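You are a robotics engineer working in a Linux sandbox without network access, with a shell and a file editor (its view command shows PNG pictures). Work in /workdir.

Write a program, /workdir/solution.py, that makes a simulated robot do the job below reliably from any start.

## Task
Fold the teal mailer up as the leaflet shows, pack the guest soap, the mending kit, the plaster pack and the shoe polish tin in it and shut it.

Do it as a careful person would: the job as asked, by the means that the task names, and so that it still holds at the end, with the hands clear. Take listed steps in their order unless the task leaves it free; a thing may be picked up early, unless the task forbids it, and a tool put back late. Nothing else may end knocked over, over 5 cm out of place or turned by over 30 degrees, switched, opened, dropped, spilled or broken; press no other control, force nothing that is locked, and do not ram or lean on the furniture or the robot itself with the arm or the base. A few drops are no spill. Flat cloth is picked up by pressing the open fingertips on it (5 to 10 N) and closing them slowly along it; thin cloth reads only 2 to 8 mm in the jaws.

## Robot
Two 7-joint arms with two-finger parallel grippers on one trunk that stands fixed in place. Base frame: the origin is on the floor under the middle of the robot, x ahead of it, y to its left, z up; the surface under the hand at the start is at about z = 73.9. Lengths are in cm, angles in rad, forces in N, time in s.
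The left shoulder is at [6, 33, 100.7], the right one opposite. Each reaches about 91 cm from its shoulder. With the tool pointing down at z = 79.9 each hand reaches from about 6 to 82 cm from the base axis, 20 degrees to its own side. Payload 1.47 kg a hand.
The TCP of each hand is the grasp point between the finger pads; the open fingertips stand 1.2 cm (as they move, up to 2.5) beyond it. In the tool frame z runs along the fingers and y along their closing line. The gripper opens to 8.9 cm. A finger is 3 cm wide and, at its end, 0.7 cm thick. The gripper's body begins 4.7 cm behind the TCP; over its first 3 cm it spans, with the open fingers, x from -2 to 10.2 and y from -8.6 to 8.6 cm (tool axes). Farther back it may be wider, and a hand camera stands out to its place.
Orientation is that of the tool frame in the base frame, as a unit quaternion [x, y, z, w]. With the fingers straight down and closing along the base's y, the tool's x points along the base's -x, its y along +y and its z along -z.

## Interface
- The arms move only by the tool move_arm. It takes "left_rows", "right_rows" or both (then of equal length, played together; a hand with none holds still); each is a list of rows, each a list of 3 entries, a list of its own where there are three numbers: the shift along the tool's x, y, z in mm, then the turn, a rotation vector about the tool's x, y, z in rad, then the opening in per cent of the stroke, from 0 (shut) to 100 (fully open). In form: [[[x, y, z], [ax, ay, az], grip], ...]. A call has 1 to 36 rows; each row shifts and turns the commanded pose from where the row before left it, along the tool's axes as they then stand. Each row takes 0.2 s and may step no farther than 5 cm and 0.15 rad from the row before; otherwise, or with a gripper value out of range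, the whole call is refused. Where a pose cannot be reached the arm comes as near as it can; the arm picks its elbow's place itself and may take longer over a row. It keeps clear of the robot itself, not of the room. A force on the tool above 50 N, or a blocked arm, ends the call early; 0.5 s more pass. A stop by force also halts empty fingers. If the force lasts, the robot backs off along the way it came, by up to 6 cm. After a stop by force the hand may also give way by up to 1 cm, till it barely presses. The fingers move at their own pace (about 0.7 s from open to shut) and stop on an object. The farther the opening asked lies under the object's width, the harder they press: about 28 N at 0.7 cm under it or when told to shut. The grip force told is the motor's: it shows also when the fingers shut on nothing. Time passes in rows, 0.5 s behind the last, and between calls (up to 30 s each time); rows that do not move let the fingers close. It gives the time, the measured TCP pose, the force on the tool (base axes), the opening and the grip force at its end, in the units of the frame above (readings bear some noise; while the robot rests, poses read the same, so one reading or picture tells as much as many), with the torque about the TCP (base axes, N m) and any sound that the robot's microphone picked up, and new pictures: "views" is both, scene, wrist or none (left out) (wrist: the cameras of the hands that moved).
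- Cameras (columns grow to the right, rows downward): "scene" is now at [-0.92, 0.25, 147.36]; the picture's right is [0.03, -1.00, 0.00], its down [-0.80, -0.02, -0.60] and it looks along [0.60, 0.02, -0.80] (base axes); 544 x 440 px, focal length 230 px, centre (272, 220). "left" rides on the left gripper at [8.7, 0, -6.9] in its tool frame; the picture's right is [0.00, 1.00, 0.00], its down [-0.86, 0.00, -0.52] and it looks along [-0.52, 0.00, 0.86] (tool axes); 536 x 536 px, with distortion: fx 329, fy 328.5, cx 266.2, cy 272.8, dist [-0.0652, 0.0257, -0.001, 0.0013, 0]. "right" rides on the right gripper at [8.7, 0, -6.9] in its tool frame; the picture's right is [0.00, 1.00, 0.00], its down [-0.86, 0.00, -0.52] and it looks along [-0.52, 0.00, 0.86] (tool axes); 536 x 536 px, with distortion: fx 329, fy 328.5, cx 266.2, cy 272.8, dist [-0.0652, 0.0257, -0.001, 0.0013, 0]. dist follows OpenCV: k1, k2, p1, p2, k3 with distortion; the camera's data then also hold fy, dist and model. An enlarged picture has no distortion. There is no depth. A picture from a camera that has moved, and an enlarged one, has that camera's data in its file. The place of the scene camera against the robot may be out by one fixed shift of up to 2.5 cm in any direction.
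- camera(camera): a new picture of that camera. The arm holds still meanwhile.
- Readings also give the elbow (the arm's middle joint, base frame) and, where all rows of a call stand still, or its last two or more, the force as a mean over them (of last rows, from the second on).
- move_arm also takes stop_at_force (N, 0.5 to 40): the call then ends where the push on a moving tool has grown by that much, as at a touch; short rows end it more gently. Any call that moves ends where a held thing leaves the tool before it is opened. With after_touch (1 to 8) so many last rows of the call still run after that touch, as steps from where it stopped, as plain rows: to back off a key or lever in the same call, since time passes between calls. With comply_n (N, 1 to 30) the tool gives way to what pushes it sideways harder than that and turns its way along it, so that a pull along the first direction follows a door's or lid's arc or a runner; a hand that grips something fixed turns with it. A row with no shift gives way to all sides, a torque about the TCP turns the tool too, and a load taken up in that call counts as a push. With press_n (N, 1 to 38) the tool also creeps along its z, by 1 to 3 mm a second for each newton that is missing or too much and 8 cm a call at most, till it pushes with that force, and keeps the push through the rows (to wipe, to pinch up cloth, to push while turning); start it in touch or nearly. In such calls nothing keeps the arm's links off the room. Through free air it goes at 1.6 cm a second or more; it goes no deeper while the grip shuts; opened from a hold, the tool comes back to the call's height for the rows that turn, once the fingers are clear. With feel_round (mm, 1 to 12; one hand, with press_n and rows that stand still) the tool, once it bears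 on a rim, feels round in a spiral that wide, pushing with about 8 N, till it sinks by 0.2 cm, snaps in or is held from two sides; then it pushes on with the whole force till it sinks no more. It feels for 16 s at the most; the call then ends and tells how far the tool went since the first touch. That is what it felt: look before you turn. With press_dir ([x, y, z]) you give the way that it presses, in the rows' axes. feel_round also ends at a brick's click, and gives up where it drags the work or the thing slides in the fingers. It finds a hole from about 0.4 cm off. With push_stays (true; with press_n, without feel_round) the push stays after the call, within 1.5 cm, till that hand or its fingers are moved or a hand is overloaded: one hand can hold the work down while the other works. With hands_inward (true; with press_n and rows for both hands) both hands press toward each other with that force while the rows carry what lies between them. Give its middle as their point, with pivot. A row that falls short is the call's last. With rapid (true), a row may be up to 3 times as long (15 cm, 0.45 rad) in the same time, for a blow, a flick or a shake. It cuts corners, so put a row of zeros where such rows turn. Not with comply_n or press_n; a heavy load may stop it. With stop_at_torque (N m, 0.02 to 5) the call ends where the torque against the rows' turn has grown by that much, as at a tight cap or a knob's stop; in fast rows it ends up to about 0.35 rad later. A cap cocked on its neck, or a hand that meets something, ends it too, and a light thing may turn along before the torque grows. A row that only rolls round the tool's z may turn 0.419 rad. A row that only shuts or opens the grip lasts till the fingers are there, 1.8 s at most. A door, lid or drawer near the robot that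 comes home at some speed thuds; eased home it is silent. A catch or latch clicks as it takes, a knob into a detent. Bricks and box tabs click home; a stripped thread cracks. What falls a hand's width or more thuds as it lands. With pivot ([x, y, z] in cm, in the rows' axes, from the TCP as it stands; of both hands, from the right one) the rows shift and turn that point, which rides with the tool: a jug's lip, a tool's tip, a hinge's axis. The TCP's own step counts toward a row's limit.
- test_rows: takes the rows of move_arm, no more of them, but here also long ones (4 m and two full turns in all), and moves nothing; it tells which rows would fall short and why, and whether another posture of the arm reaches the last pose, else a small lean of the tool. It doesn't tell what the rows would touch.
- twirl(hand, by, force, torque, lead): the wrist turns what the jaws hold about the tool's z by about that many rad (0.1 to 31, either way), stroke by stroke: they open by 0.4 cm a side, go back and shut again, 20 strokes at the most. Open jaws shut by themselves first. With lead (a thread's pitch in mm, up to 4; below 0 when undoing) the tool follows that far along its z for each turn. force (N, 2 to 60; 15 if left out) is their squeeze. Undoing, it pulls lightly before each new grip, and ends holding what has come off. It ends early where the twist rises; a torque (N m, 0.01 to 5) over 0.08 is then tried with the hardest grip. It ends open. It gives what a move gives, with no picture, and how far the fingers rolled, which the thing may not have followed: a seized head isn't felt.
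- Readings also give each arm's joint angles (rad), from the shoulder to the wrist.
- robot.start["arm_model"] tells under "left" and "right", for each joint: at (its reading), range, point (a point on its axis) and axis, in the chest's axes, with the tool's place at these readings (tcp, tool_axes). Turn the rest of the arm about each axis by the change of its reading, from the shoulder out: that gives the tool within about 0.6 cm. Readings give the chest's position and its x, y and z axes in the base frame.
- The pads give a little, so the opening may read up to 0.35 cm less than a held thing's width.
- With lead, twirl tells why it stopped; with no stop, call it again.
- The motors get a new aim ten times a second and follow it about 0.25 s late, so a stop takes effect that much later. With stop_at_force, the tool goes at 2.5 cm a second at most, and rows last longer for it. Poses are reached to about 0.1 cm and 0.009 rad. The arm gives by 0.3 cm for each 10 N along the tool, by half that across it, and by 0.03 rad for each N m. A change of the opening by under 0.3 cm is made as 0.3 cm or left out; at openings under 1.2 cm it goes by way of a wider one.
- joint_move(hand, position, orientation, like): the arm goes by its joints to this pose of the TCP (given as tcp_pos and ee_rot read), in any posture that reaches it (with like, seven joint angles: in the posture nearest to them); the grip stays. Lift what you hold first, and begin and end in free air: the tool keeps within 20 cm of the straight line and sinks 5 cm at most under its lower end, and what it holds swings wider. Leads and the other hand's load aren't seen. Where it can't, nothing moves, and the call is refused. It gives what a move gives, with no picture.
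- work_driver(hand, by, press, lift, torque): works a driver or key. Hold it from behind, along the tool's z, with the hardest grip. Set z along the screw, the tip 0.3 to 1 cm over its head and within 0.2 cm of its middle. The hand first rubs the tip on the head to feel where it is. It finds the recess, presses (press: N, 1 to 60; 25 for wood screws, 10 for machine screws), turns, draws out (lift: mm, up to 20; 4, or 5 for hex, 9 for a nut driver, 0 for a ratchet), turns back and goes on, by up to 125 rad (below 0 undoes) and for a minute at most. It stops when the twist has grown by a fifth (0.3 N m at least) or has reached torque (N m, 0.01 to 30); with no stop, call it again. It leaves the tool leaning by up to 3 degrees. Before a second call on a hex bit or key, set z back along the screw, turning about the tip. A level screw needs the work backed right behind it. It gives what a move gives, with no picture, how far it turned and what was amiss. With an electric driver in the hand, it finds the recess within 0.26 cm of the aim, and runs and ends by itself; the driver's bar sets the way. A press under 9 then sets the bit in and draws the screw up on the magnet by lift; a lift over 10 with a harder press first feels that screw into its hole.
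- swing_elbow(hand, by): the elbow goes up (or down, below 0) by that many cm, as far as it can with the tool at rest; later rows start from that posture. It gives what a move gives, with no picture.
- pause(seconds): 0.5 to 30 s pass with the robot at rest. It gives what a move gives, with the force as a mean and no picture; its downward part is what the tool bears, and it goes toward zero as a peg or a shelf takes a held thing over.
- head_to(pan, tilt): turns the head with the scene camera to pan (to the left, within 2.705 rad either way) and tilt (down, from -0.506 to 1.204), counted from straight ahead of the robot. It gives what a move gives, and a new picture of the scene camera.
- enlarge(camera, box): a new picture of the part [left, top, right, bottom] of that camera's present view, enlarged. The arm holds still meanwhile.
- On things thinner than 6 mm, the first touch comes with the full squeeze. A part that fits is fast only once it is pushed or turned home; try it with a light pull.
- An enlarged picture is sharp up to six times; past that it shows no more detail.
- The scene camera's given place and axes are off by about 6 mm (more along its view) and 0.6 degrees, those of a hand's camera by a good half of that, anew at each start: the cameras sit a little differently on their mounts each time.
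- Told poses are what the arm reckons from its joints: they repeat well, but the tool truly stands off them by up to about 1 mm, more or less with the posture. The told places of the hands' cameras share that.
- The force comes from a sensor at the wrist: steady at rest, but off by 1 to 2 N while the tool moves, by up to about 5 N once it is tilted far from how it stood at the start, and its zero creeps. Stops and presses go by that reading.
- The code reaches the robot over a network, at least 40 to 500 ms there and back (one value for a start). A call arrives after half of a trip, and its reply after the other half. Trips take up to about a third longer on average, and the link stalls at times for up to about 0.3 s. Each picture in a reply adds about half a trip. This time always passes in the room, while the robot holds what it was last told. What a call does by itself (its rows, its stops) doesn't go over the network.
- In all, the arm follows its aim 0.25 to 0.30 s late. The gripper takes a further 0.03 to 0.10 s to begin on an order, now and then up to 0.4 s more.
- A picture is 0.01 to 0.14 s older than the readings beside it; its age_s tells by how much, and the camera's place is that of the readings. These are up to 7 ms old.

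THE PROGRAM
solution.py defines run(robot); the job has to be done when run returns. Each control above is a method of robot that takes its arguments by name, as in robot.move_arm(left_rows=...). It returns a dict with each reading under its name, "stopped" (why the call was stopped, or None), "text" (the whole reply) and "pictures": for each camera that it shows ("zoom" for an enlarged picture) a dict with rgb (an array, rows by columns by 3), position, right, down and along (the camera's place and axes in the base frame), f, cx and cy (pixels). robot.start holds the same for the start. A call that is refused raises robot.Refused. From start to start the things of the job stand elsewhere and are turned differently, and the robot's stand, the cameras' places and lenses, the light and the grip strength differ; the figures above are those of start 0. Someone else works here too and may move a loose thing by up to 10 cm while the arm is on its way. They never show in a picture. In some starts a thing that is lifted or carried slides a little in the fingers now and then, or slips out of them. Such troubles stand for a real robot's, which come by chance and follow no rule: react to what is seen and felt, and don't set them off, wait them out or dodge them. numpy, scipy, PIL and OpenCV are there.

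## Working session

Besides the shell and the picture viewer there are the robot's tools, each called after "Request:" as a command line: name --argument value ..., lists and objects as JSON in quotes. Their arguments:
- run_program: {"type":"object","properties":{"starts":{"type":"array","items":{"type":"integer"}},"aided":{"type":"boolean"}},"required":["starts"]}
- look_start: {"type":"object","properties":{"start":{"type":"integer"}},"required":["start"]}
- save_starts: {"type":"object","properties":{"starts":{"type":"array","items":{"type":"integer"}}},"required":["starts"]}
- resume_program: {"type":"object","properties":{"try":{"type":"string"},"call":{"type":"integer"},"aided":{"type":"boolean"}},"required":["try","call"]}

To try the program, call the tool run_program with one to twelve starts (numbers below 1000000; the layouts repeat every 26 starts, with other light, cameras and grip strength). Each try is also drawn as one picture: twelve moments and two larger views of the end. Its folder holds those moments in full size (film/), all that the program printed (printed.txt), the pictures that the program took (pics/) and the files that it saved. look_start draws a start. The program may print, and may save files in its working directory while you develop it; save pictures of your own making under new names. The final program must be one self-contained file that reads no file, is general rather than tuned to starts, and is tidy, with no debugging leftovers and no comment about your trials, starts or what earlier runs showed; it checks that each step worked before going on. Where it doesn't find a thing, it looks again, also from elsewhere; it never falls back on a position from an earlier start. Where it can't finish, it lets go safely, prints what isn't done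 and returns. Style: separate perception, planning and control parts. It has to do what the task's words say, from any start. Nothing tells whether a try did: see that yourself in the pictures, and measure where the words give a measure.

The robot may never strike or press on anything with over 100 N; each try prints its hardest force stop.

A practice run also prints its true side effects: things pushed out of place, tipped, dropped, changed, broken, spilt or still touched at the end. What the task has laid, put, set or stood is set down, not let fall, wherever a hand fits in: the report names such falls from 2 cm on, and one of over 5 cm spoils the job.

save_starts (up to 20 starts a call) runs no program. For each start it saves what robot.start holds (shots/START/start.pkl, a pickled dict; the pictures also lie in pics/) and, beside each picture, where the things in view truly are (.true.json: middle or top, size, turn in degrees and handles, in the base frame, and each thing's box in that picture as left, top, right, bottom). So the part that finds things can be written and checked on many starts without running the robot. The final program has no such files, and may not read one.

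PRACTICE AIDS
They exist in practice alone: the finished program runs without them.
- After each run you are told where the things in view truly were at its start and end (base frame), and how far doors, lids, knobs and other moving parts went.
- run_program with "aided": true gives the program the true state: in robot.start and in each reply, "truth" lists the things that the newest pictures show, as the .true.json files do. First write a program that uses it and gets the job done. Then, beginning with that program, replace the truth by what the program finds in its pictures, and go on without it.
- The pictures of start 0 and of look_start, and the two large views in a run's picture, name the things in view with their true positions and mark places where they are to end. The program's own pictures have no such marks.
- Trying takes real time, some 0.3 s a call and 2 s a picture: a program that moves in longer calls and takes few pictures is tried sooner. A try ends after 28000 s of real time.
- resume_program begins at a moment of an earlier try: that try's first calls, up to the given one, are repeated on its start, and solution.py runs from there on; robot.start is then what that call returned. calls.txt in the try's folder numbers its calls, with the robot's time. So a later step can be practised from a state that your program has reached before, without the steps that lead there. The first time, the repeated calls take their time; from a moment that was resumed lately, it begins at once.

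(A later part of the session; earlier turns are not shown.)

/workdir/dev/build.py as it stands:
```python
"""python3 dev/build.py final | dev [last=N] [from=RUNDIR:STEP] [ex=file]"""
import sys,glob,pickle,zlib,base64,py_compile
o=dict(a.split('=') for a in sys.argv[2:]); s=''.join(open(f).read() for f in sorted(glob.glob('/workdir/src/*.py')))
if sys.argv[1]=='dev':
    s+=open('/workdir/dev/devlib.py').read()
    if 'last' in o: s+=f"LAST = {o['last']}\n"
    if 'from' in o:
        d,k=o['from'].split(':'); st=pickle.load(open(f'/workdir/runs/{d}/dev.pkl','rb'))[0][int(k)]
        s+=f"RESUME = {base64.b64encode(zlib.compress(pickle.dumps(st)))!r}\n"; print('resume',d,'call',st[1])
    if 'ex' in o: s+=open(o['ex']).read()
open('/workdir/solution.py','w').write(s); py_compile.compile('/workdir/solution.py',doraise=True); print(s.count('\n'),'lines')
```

```bash
cd /workdir && cat src/30_planning.py src/35_folding.py
```

```text
# ======================================================================================================
# Planning: where the mailer, the goods and the hands are to go
# ======================================================================================================

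FULL_STRETCH = 62.5


def rest_pose(hand, bench=None):
    """Out of the way and out of the scene camera's sight of the work."""
    bearing = 14 * hand + (0.8 * bearing_of(bench.origin) if bench else 0)
    return Pose(SHOULDER[hand] + turn(UP, bearing) @ vec(46, 0, -5), attitude(0, 0, bearing - 50 * hand))


def easy_posture(hand, pose):
    """Rough joint angles (rad) for an upright tool, with the elbow up and no joint near its stop."""
    bearing = bearing_of(pose.tip - SHOULDER[hand])
    roll = lean_and_heading(pose, hand)[2] - bearing
    return [np.radians(-hand * bearing) - 0.85, -0.05, 0.9, 2.0, 0.0, 1.1, np.radians(hand * roll)]


# With the wrist close before the chest, only this posture keeps the elbow away from the head.
ELBOW_FORWARD = [0.2, 0.45, 0.75, 2.5, -1.8, 0.9, 2.5]


def overlook(point, hand, roll):
    """The hand high over a point, or as near as it gets, and rolled so far from the line of its arm."""
    out = (point - SHOULDER[hand]) * (1, 1, 0)
    rot = attitude(0, 0, bearing_of(out) + roll)
    short = np.linalg.norm(out) - np.clip(np.linalg.norm(out), 32, 60)
    return Pose(point - unit(out) * short + rot[:, 0] * 4 + UP * 27, rot)


def work_bench(edge):
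    """Where the mailer is folded: square in front of the robot if the table allows it, else as near as both arms reach."""
    wished = vec(np.clip(14 - edge.local(np.zeros(3))[0] / np.cos(np.radians(edge.yaw)), 49, 52), 0, 0)
    sites = (Site(vec(x, y, edge.origin[2]), 0.25 * y) for x in range(49, 55) for y in range(-18, 19))
    return min(sites, key=lambda site: apart(site.origin, wished) + 0.5 * abs(site.origin[0] - wished[0])
               + 5 * max(0, 7 - edge.local(site.origin)[0]))


def brink(edge, bench):
    """Where the flat blank lies with its front wall over the table's edge, so that a finger gets under it."""
    return Site(edge.point(7.0, edge.local(bench.origin)[1], 0), edge.yaw)


# ---- Sliding the flat blank: a shut fingertip stands in each of two opposite notches of its outline ----

def _notch_pairs():
    for side in (LEFT, RIGHT):
        by_front_ear = (-5.55, -14.05 * side), (-1, 0), (0, -side)
        for opposite in (((5.55, 14.05 * side), (1, 0), (0, side)), ((21.25, 8.4 * side), (0.95, 0.32 * side), (0, side))):
            yield {LEFT: by_front_ear, RIGHT: opposite}
            yield {LEFT: opposite, RIGHT: by_front_ear}


def in_notch(site, notch, hand, play=0.15):
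    corner, normals = site.point(*notch[0], 0), np.array([site.direction(*normal, 0) for normal in notch[1:]])
    out = (corner - SHOULDER[hand])[:2]
    lean = np.interp(np.linalg.norm(out), (32, 41, 61, 68), (8, 0, 0, -11))
    rot = attitude(*unit(out) * lean, bearing_of(out) + 90 * hand)
    fingertip = SHUT_TIP[:4] @ rot.T
    off = np.linalg.solve(normals[:, :2], play - np.min(fingertip @ normals.T, axis=0))
    return Pose(corner + vec(*off, -0.08 - fingertip[:, 2].min()), rot)


def _slide(site, goal, edge, notches):
    """The places through which the fingertips in these notches can take the blank toward the goal."""
    swing, start, end = wrap(goal.yaw - site.yaw), site.point(4, 0, 0), goal.point(4, 0, 0)
    overhang = min(-10, edge.local(np.vstack(Mailer(site, {}).faces()))[:, 0].min())
    course = []
    for part in np.linspace(0, 1, int(max(abs(swing) / 4, apart(start, end) / 1.5)) + 2):
        yaw = site.yaw + swing * part
        place = Site(Site(start + (end - start) * part, yaw).point(-4, 0, 0), yaw)
        tips = [in_notch(place, notches[hand], hand).tip for hand in HAND]
        inward = max(0, -0.8 - edge.local(tips)[:, 0].min(),
                     overhang - edge.local(np.vstack(Mailer(place, {}).faces()))[:, 0].min())
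        place = Site(place.origin + edge.direction(inward, 0, 0), yaw)
        in_reach = all(25 < stretch(in_notch(place, notches[hand], hand), hand) < FULL_STRETCH + 1 for hand in HAND)
        if not in_reach or abs(bearing_of(tips[0] - tips[1]) - 90) > 62 or (inward > 0.01 and not course):
            break
        course.append(place)
    return course


def next_slide(site, goal, edge):
    """The pair of notches that takes the blank farthest, with its course."""
    slides = [(notches, _slide(site, goal, edge, notches)) for notches in _notch_pairs()]
    return max(slides, key=lambda slide: (len(slide[1]), -sum(notch[0][0] for notch in slide[0].values())))


def lies_at(site, goal):
    u, v, _ = goal.local(site.origin)
    return -2.0 < u < 1.5 and abs(v) < 3.5 and abs(wrap(site.yaw - goal.yaw)) < 6


def stays(site, seen):
    return apart(site.origin, seen.origin) < 1.5 and abs(wrap(site.yaw - seen.yaw)) < 6


def ground_needed(site, edge, bench):
    """Outlines of what the blank and the fingers pass over, from here to the edge and on to the bench."""
    goal, places = brink(edge, bench), [site]
    for _ in range(4):
        if not lies_at(places[-1], goal):
            places += next_slide(places[-1], goal, edge)[1]
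    by_notches = _both_halves([(-9, 17.5), (9, 17.5), (9, 12), (25, 12)])
    by_flaps = _both_halves([(-12, 15), (-5, 28), (4, 28), (16, 16)])
    outlines = [face for place in places + [goal] for face in Mailer(place, {}).faces()]
    outlines += [[place.point(u, v, 0) for u, v in by_notches] for place in places[1:]]
    return outlines + [[bench.point(u, v, 0) for u, v in by_flaps]]


# ---- The goods ----

def distances_to(outlines, plan):
    return depth_in(~plan.cover(outlines)) * plan.cell


def in_the_way(place, outlines):
    distances = distances_to(outlines, Plan(place.origin, 8, 0.5))
    return distances[16, 16] < 6.0


def spare_place(room, edge, outlines, others, hand, near):
    """The nearest roomy spot within easy reach of the hand that is clear of these outlines and other goods."""
    points = room.plan.points()
    reach = apart(points, SHOULDER[hand])
    slack = np.min([room.clearance - 6.5, edge.local(points)[..., 0] - 6, distances_to(outlines, room.plan) - 8,
                    reach - 31, 61 - reach, *(apart(points, other.origin) - 11.5 for other in others)], axis=0)
    cost = apart(points, near) + 30 * np.maximum(-slack, 0)
    best = np.unravel_index(cost.argmin(), cost.shape)
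    return points[best] if slack[best] > -2.5 else None


@dataclass(frozen=True)
class Grip:
    """Open jaws astride a good, the hand they belong to and the width that they will close on."""
    hand: int
    pose: Pose
    span: float


def _grip(site, hand, span, lean, play=2.4):
    """The jaws close along the site's v and lean toward its u, where the camera is."""
    rise = max(0.8, 0.35 + 1.5 * abs(np.sin(np.radians(lean))))
    return Grip(hand, site.pose((-0.015 * lean, 0, rise), (lean, 0, 0), min(span + play, 8.8)), span)


def _fits(grip, obstacles):
    roll = grip.hand * (lean_and_heading(grip.pose, grip.hand)[2] - bearing_of(grip.pose.tip - SHOULDER[grip.hand]))
    return -168 < roll < 150 and 22 < stretch(grip.pose, grip.hand) < FULL_STRETCH and not hand_meets(grip.pose, obstacles)


def _ways_round(good, place, crosswise):
    """Frames under the good along whose v the jaws may close, with the width there."""
    if place.standing:
        return [(Site(place.origin + UP, place.yaw + yaw), good.height) for yaw in (0, 180) if crosswise]
    if good.round:
        return [(Site(place.origin, yaw), good.length) for yaw in range(0, 360, 15)]
    return [(Site(place.origin, place.yaw + yaw), good.length if yaw % 180 else good.breadth)
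            for yaw in ((90, 270, 0, 180) if crosswise else (90, 270))]


def nearer_hand(point):
    return min(HAND, key=lambda hand: apart(point, SHOULDER[hand]))


def moving_grip(good, place, obstacles):
    """The most upright grip that reaches the good, or None."""
    hand = nearer_hand(place.origin)
    out = bearing_of(place.origin - SHOULDER[hand])
    ways = sorted(_ways_round(good, place, True), key=lambda way: abs(wrap(way[0].yaw - out)))
    grips = (_grip(site, hand, span, lean, play)
             for play in (2.4, 1.0) for lean in sorted(range(-55, 31, 5), key=abs) for site, span in ways)
    return next((grip for grip in grips if _fits(grip, obstacles)), None)


def tipped_over(pose, place, away_from):
    """The hand tilts a standing good so far that it lies down when the jaws open."""
    side = np.copysign(1, place.local(away_from)[1])
    return pose.turned(place.point(0, -0.85 * side, 0), place.direction(side, 0, 0), 40)


# For each row of goods in the mailer: its u, and how far the hand leans away from the lid to reach it.
ROWS = {"back": (2.8, 29), "front": (-2.2, 6)}


def packing_grip(good, place, obstacles, slot):
    """A grip on the good's ends from which it can be set down in the slot, or None."""
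    hand = nearer_hand(place.origin)
    grips = [_grip(site, hand, span, ROWS[slot[1]][1]) for site, span in _ways_round(good, place, False)]
    return min((grip for grip in grips if _fits(grip, obstacles)), default=None,
               key=lambda grip: hand * lean_and_heading(grip.pose, hand)[2])


def turn_for_packing(good, grip, place, obstacles):
    """The least turn of a held good at this place after which it can be taken for packing, with some to spare."""
    def handy(swing):
        return (_fits(replace(grip, pose=grip.pose.turned(place.origin, UP, swing)), obstacles)
                and all(packing_grip(good, Place(place.origin, place.yaw + swing + error), obstacles, (LEFT, "back"))
                        for error in (-8, 8)))
    return next(filter(handy, sorted(range(-90, 91, 15), key=abs)), 0)


def free_slot(place, taken):
    """The first side and row that is clear of the spots in the mailer where goods lie, or else the clearest."""
    hand = nearer_hand(place.origin)
    return max(product((hand, -hand), ROWS),
               key=lambda slot: min([3.8] + [apart(spot, vec(ROWS[slot[1]][0], 4 * slot[0], 0)) for spot in taken]))


def slot_spot(good, slot):
    """The goods lie two by two, lengthwise across the mailer, with room for a finger between them."""
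    side, row = slot
    return vec(min(ROWS[row][0], 4.8 - good.breadth / 2), side * (7.1 - good.length / 2), CARD)


def slot_pose(site, good, slot, hand):
    """The good stands on its inner bottom edge, tipped a little, so that the hand clears the side wall."""
    side, row = slot
    level = _grip(Site(site.point(*slot_spot(good, slot)), site.yaw + 180), hand, good.length, ROWS[row][1]).pose
    return level.turned(site.point(0, side * (7.1 - good.length), CARD), site.direction(side, 0, 0), 14)


def yard(site):
    """The ground round the walled mailer that the hands need for packing and shutting it."""
    return [[site.point(u, v, 0) for u, v in _both_halves([(-12, 17), (16, 17)])]]


def beside(pose, site, hand, v=27.0):
    """The pose moved out to the hand's own side, till it is at least so far from the site's middle line."""
    side = site.on(hand)
    return pose.shifted(side.direction(0, max(0, v - side.local(pose.tip)[1]), 0))


def way_in(site, hand, held, down):
    """Low over the table to the mailer's side, then over its wall in front of the lid's wing."""
    over = down.backed(-7.8 / down.rot[2, 2])
    u, v, height = site.on(hand).local(over.tip)
    stops = (-2, 27, 4), (-2.8, 19, height), (-2.8, v, height), (u, v, height)
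    lifted = held.shifted(UP * 2.6)
    return [lifted, beside(lifted, site, hand), *(replace(over, tip=site.on(hand).point(*stop)) for stop in stops)]


# ---- Folding: the poses are given for a hand on its own side of the mailer ----

# The states in which the folds may be found when a step has been cut short.
FRONT_STATES = [{"front": wall, ("front ear", LEFT): ears, ("front ear", RIGHT): ears} for wall, ears in ((80, -15), (40, 0), (0, 0))]
BACK_STATES = [{"floor": floor, "back": back, "lid": lid}
               for floor, back, lid in ((0, 60, -13), (0, 30, 0), (25, 25, 0), (0, 0, 0))]
LID_STATES = [{"lid": lid, "tuck": tuck} for lid, tuck in ((-12, 55), (-12, 0), (15, 65), (50, 60), (70, 105), (90, 90))]


def side_states(hand):
    return [side_folds(hand, outer, roll) for outer, roll in ((0, 0), (50, 10), (50, 65), (50, 115), (90, 180))]


def front_grip(mailer, hand):
    return mailer.site.on(hand).pinching("front", (-8.4, 6), mailer.folds, 176, -1)


def wing_grip(mailer, hand):
    return mailer.site.on(hand).pinching(("wing", hand), (17.6, 10.4), mailer.folds, 88, -1)


def tuck_grip(mailer, hand):
    return mailer.site.on(hand).pinching("tuck", (24.7, 3.0), mailer.folds, 68, 1)


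def ears_grip(mailer, hand):
    """Both ears of a side at once: drawing them down pulls the front and back walls upright."""
    return mailer.site.on(hand).pose((0.1, 9.24, 2.4), (-7, 0, -180))


def side_grip(mailer, hand):
    return over_side_wall(mailer.site, hand, 9.27, 3.0)


def over_side_wall(site, hand, v, height, width=0.0):
    return site.on(hand).pose((-0.8, v, height), (-4, 0, -180), width)


def floor_hold(site, hand):
    return site.on(hand).against("floor", (3.1, 1.5), {}, (0, 30, 0), gap=0.2, inside=True)


def front_push(site, hand, angle):
    aim = np.interp(angle, (60, 130), (-42, -36)), -3, 0
    return site.on(hand).against("front", (-10.5, 2.6), {"front": angle}, aim)


def held_up(bench, hand, angle):
    """The blank as it goes from leaning on its tuck to lying on the bench, while its back wall folds."""
    tilt, u, z = (np.interp(angle, span, (first, 0)) for span, first in (((0, 70), 38), ((0, 95), -6), ((15, 95), 20.2)))
    folds = {"front": np.interp(angle, (0, 60), (68, 78)), "floor": tilt, "back": angle, "lid": min(0, 100 - angle),
             ("wing", hand): np.interp(angle, (0, 40, 110), (22, 0, -8))}
    back_crease = vec(u - 5.4, 0, z) + turn((0, 1, 0), tilt)[:, 0] * 10.8
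    return Mailer(Site(bench.point(*back_crease - (5.4, 0, 0)), bench.yaw), folds)


# For each ear: the spot that the fingertips push, and how the hand leans at three angles of the fold.
EARS = {"back ear": ((7.6, 13.2), ((-15, -8, 50), (55, -15, 50), (165, -22, 40))),
        "front ear": ((-8.0, 13.2), ((-25, -8, 42), (90, 0, 42), (165, 12, 36)))}


def ear_push(mailer, hand, ear, angle, gap=0.0):
    (u, v), leans = EARS[ear]
    angles, lean_u, lean_v = np.transpose(leans)
    folds = {**mailer.folds, (ear, hand): angle}
    if ear == "back ear":
        folds["back"] += np.interp(angle, (0, 40, 90, 165), (0, 12, 10, 8))
    aim = np.interp(angle, angles, lean_u), np.interp(angle, angles, lean_v), -82
    poses = [mailer.site.on(hand).against((ear, hand), (u + np.sign(u) * rise, v), folds, aim, gap)
             for rise in np.linspace(0, 2.2, 12)]
    return next((pose for pose in poses if pose.lowest > mailer.site.origin[2] + 0.5), poses[-1])


def wing_squeeze(mailer, hand):
    return mailer.site.on(hand).pinching("lid", (17.2, 4.5), mailer.folds, 80, -1)


def wing_push(mailer, hand, opening, angle, gap=0.0):
    """One finger folds the wing in; if the jaws are open, the other comes round behind the lid."""
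    frames, squeeze = mailer.refolded({("wing", hand): angle}).frames(), wing_squeeze(mailer, hand)
    (rot, shift), inward = frames["wing", hand], frames["lid"][0][:, 2]
    pad = rot @ vec(17.2, 12.3 * hand, -gap) + shift - inward * np.interp(angle, (0, 37, 80, 100), (1.3, 0.65, 0.65, 0))
    width = min(opening, (pad - squeeze.tip) @ inward + 1.1) if angle > 95 else opening
    return Pose(pad - inward * width / 2, squeeze.rot, width)


def side_folds(hand, outer, roll):
    return {("outer", hand): outer, ("top", hand): roll / 2, ("inner", hand): roll / 2}


def side_push(mailer, hand, outer, roll=6.0):
    aim = -4, np.interp(outer + roll, (30, 96), (38, 25)), np.interp(outer, (25, 80), (-140, -180))
    return mailer.site.on(hand).against(("inner", hand), (-0.8, 20.4), side_folds(hand, outer, roll), aim)


def top_push(mailer, hand, angle):
    """Close above the wall's two upper creases, where the lower one has much the longer lever and gives first."""
    folds = {("outer", hand): 90, ("top", hand): angle, ("inner", hand): 5}
    aim = -4, np.interp(angle, (0, 55), (27, 12)), -180
    return mailer.site.on(hand).against(("inner", hand), (-0.8, np.interp(angle, (30, 55), (17.8, 18.4))), folds, aim)


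def under_side(site, hand):
    return site.on(hand).pose((-0.8, 21.2, 1.15), (-4, 38, -140))


ROLLS = ((72, 10, 3.5, 2.6), (85, 10, 6, 2.9), (100, 10, 6, 2.8), (115, 8, 4.5, 2.5), (130, 5, 3.1, 2.4), (145, 2, 2.5, 2.6))


def side_roll(mailer, hand, roll, lean, width, lever):
    """One finger rolls the inner wall over, `lever` cm from its crease, while the jaws come astride the wall."""
    site = mailer.site.on(hand)
    rot, shift = mailer.refolded(side_folds(hand, 90, roll)).frames()["inner", hand]
    tool = site.rot((-4, lean, -180))
    outward = tool[:, 1] * np.sign(tool[:, 1] @ site.direction(0, 1, 0))
    spot = rot @ vec(-0.8, hand * (16.35 + lever), 0) + shift
    return Pose(spot + outward * (width / 2 + 0.65 * (roll < 90 - lean)), tool, width)


def side_lift(mailer, hand, outer):
    """The jaws astride a side wall that is half rolled and has sprung outward."""
    site = mailer.site.on(hand)
    return side_roll(mailer, hand, 100, 20, 3.6, 2.6).turned(site.point(0, 9.58, 0), site.direction(hand, 0, 0), outer - 90)


def side_view(site, hand):
    """From here the hand's camera sees how far the lid stands open."""
    return site.on(hand).pose((0, 22, 22), (0, 30, 90), 8.0)


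def back_stop(mailer, hand):
    return mailer.site.on(hand).against("back", (8.2, 4.5), mailer.folds, (22, 58, 0), gap=-0.1)


def _on_lid(lid, tuck, panel, u):
    """A point on the outside of the lid or tuck and the normal there, in the mailer's frame."""
    rot, shift = panel_frames({"back": 90, "lid": lid, "tuck": tuck})[panel]
    return rot @ vec(u, 0, 0) + shift, -rot[:, 2]


def _astride(site, hand, front, rear):
    span = rear - front
    aim = -np.degrees(np.arctan2(span[2], span[0])), 0, 90
    return site.on(hand).pose((front + rear) / 2 + (0, -3.0, 0), aim, np.linalg.norm(span))


LID_SWING = ((-12, 62, 3.7), (-7, 75, 3.8), (0, 85), (15, 94), (28, 103), (42, 114), (52, 117), (62, 116), (71, 106, 2.7))
LID_LANDING = ((77, -5.8, 7.2), (88, -6.2, 7.3))


def lid_push(site, hand, lid, tuck, lever=3.9):
    """One finger bends the tuck in, `lever` cm from its crease, and the other comes to bear on the lid."""
    spot, normal = _on_lid(lid, tuck, "tuck", 21.96 + lever)
    if lid >= 40:
        return _astride(site, hand, spot, _on_lid(lid, tuck, "lid", 16.5)[0])
    lean = turn((0, 1, 0), np.interp(lid + tuck, (40, 110), (-20, -2)))
    finger = np.array([(0, 0, 0), (-0.65, 0, 0), (-1.3, 0, 0.85)]) @ lean.T
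    pad = spot - finger[np.argmin(finger @ normal)]
    return _astride(site, hand, pad, pad + lean[:, 0] * np.interp(lid, (0, 30), (7.5, 5.8)))


def lid_press(site, hand, lid, u, height):
    """The rear finger presses the lid down while the front one leaves the tuck to the front wall."""
    return _astride(site, hand, vec(u, 0, height), _on_lid(lid, 90, "lid", 16.5)[0])
```

```bash
cd /workdir && cat src/40_control.py
```

```text
# ======================================================================================================
# Control: moving the hands, taking pictures and the steps of the job
# ======================================================================================================

STROKE = 8.88
FAST, STEADY, SLOW = 4.0, 1.2, 0.5


class Setback(Exception):
    """A step did not go as planned."""


class OutOfReach(Setback):
    """An arm has fallen short of a pose."""


class Arms:
    """Plays lists of poses on one hand or both and keeps track of what was commanded."""

    def __init__(self, robot):
        self.robot = robot
        self.reply = robot.start
        self.pose = {hand: self.measured(hand) for hand in HAND}
        self.heard = ""

    def measured(self, hand):
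        name = HAND[hand]
        rot = Rotation.from_quat(self.reply[name + "_ee_rot"]).as_matrix()
        width = float(np.clip(self.reply[name + "_gripper_width"], 0, STROKE))
        return Pose(vec(*self.reply[name + "_tcp_pos"]) + rot[:, 2] * finger_reach(width), rot, width)

    def elbow(self, hand):
        return vec(*self.reply[HAND[hand] + "_elbow"])

    def force(self, hand):
        return vec(*self.reply[HAND[hand] + "_force"])

    def joints(self, hand):
        return vec(*self.reply[HAND[hand] + "_joint angles"])

    def holds(self, hand):
        """Whether something keeps the jaws from closing as far as they were told."""
        return 0.12 < self.measured(hand).width - self.pose[hand].width < 1.4

    def go(self, hand, *poses, pace=FAST, **options):
        return self.together({hand: poses}, pace=pace, **options)

    def together(self, paths, pace=FAST, carrying=False, **options):
        """Goes through the poses at up to `pace` cm a row. True if a touch that was asked for ended it."""
        steps = self._steps(paths, pace)
        while steps:
            for hand in paths:
                self._keep_elbow_in(hand)
            rows, wanted = {hand: [] for hand in steps[0]}, dict(self.pose)
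            for step in steps[:36]:
                for hand, pose in step.items():
                    rows[hand].append(self._row(self.pose[hand], pose))
                    self.pose[hand] = pose
            text = self._call(self.robot.move_arm, **{HAND[hand] + "_rows": rows[hand] for hand in rows}, **options)
            if not self.reply["stopped"] and "out of reach" not in text:
                steps = steps[36:]
                continue
            for hand, name in HAND.items():
                if self.reply["stopped"] or f"{name} hand out of reach" in text:
                    self._take_measured(hand)
            if "as much as was asked" in text:
                return True
            done = min(36, len(steps))
            if "left the tool" in text and (not carrying or all(map(self.holds, paths))):
                # Card that gives way between the jaws reads as a lost grip: go on from where the call ended.
                done = min([done, *map(int, re.findall(r"stopped in row (\d+)", text))]) - 1
            elif self.reply["stopped"]:
                raise Setback(self.reply["stopped"])
            elif any(np.linalg.norm(pose.tip - self.pose[hand].tip) > 1 + pace for hand, pose in steps[done - 1].items()):
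                raise OutOfReach("a pose is out of reach")
            steps = [{**wanted, **step} for step in steps[done:]]
            steps[:1] = steps and self._steps({hand: [pose] for hand, pose in steps[0].items()}, pace)
        return False

    def _keep_elbow_in(self, hand):
        """The arm knows nothing of the walls beside the table."""
        elbow = self.elbow(hand)
        outward = unit(np.cross(UP, wrist_joint(self.pose[hand], elbow) - SHOULDER[hand])) * hand
        if (elbow - SHOULDER[hand]) @ outward > 15 and hand * elbow[1] > 52:
            with suppress(Setback):
                self._call(self.robot.swing_elbow, hand=HAND[hand], by=8)

    def go_by_joints(self, hand, pose, posture):
        with suppress(Setback):
            self._call(self.robot.joint_move, hand=HAND[hand], position=pose.tcp.tolist(), like=posture,
                       orientation=Rotation.from_matrix(pose.rot).as_quat().tolist())
            self._take_measured(hand)

    def press(self, hand, newtons):
        """Bears straight down with this force until the hand is moved again."""
        pose = self.pose[hand]
        rows = {HAND[hand] + "_rows": [self._row(pose, pose)] * 8}
        self._call(self.robot.move_arm, **rows, press_n=newtons, press_dir=(-pose.rot[2]).tolist(), push_stays=True)
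        self._take_measured(hand)

    def ease_off(self, hand):
        """Ends a press, which has left the commanded pose below the true one."""
        self.go(hand, self.pose[hand].shifted(UP * 4.5), pace=STEADY)
        self._take_measured(hand)

    def _call(self, control, **arguments):
        try:
            self.reply = control(**arguments)
        except self.robot.Refused as refusal:
            for hand in HAND:
                self._take_measured(hand)
            raise Setback(str(refusal)) from refusal
        self.heard += self.reply["text"]
        return self.reply["text"]

    def _take_measured(self, hand):
        now, width = self.measured(hand), self.pose[hand].width
        self.pose[hand] = Pose(now.tcp + now.rot[:, 2] * finger_reach(width), now.rot, width)

    def _steps(self, paths, pace):
        steps, last = [], dict(self.pose)
        for index in range(max(map(len, paths.values()))):
            goal = {hand: path[min(index, len(path) - 1)] for hand, path in paths.items()}
            aims = {hand: (lean_and_heading(last[hand], hand), lean_and_heading(goal[hand], hand)) for hand in goal}
            count = 1
            for hand, (start, end) in aims.items():
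                swing = np.hypot(*(end - start)[:2]) + abs(end[2] - start[2])
                way = np.linalg.norm(goal[hand].tip - last[hand].tip)
                count = max(count, int(np.ceil(max(way / pace, swing / 8.2) - 1e-6)))
            for part in np.arange(1, count + 1) / count:
                steps.append({hand: Pose(last[hand].tip + part * (goal[hand].tip - last[hand].tip),
                                         attitude(*(start + part * (end - start))),
                                         last[hand].width + part * (goal[hand].width - last[hand].width))
                              for hand, (start, end) in aims.items()})
            last.update(goal)
        return steps

    @staticmethod
    def _row(start, end):
        shift = start.rot.T @ (end.tcp - start.tcp) * 10
        twist = Rotation.from_matrix(start.rot.T @ end.rot).as_rotvec()
        return [shift.tolist(), twist.tolist(), float(np.clip(end.width / STROKE * 100, 0, 100))]



class Eyes:
    """Takes pictures, corrected by what is known of how each camera sits and what tone it gives the wood."""

    def __init__(self, robot, arms):
        self.robot = robot
        self.arms = arms
        self.errors = {camera: np.zeros(6) for camera in CAMERA_PLAY}
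        self.wood = {}
        self.whole_scene = None

    def scene(self):
        self.whole_scene = self._view("scene", self.robot.camera(camera="scene")["pictures"]["scene"])
        return self.whole_scene

    def wrist(self, hand):
        return self._view(HAND[hand], self.robot.camera(camera=HAND[hand])["pictures"][HAND[hand]])

    def close_up(self, point, half):
        """The scene enlarged, so that it shows `half` cm above and below the point."""
        size = vec(*self.whole_scene.rgb.shape[1::-1])
        reach = size * min(0.5, half * self.whole_scene.scale(point) / size[1])
        middle = np.clip(self.whole_scene.project(point), reach, size - reach)
        box = np.round(np.r_[middle - reach, middle + reach]).astype(int).tolist()
        return self._view("scene", self.robot.enlarge(camera="scene", box=box)["pictures"]["zoom"])

    def turn_head(self, pan, tilt):
        self.robot.head_to(pan=np.radians(pan), tilt=np.radians(tilt))

    def _view(self, camera, picture):
        hands, elbows = ({hand: reading(hand) for hand in HAND} for reading in (self.arms.measured, self.arms.elbow))
        return View.of(camera, picture, hands, elbows).corrected(self.errors[camera])
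```

```bash
cd /workdir && python3 - <<'E'
import re
p='src/40_control.py'; s=open(p).read()
s=s.replace('\n\n\n\nclass Eyes','\n\n\nclass Eyes')
if not s.startswith('\n\n#'): s='\n'+s
open(p,'w').write(s)
E
python3 dev/build.py final; awk '{ if (length($0)>120) n++; if (length($0)>125) m++; if (length($0)>130) k++ } END {print n, m, k}' solution.py; python3 -m pyflakes solution.py; python3 -m pycodestyle --max-line-length=130 solution.py | head -20
```

```text
1958 lines
27 8 1
python3.13: No module named pyflakes
python3.13: No module named pycodestyle
```

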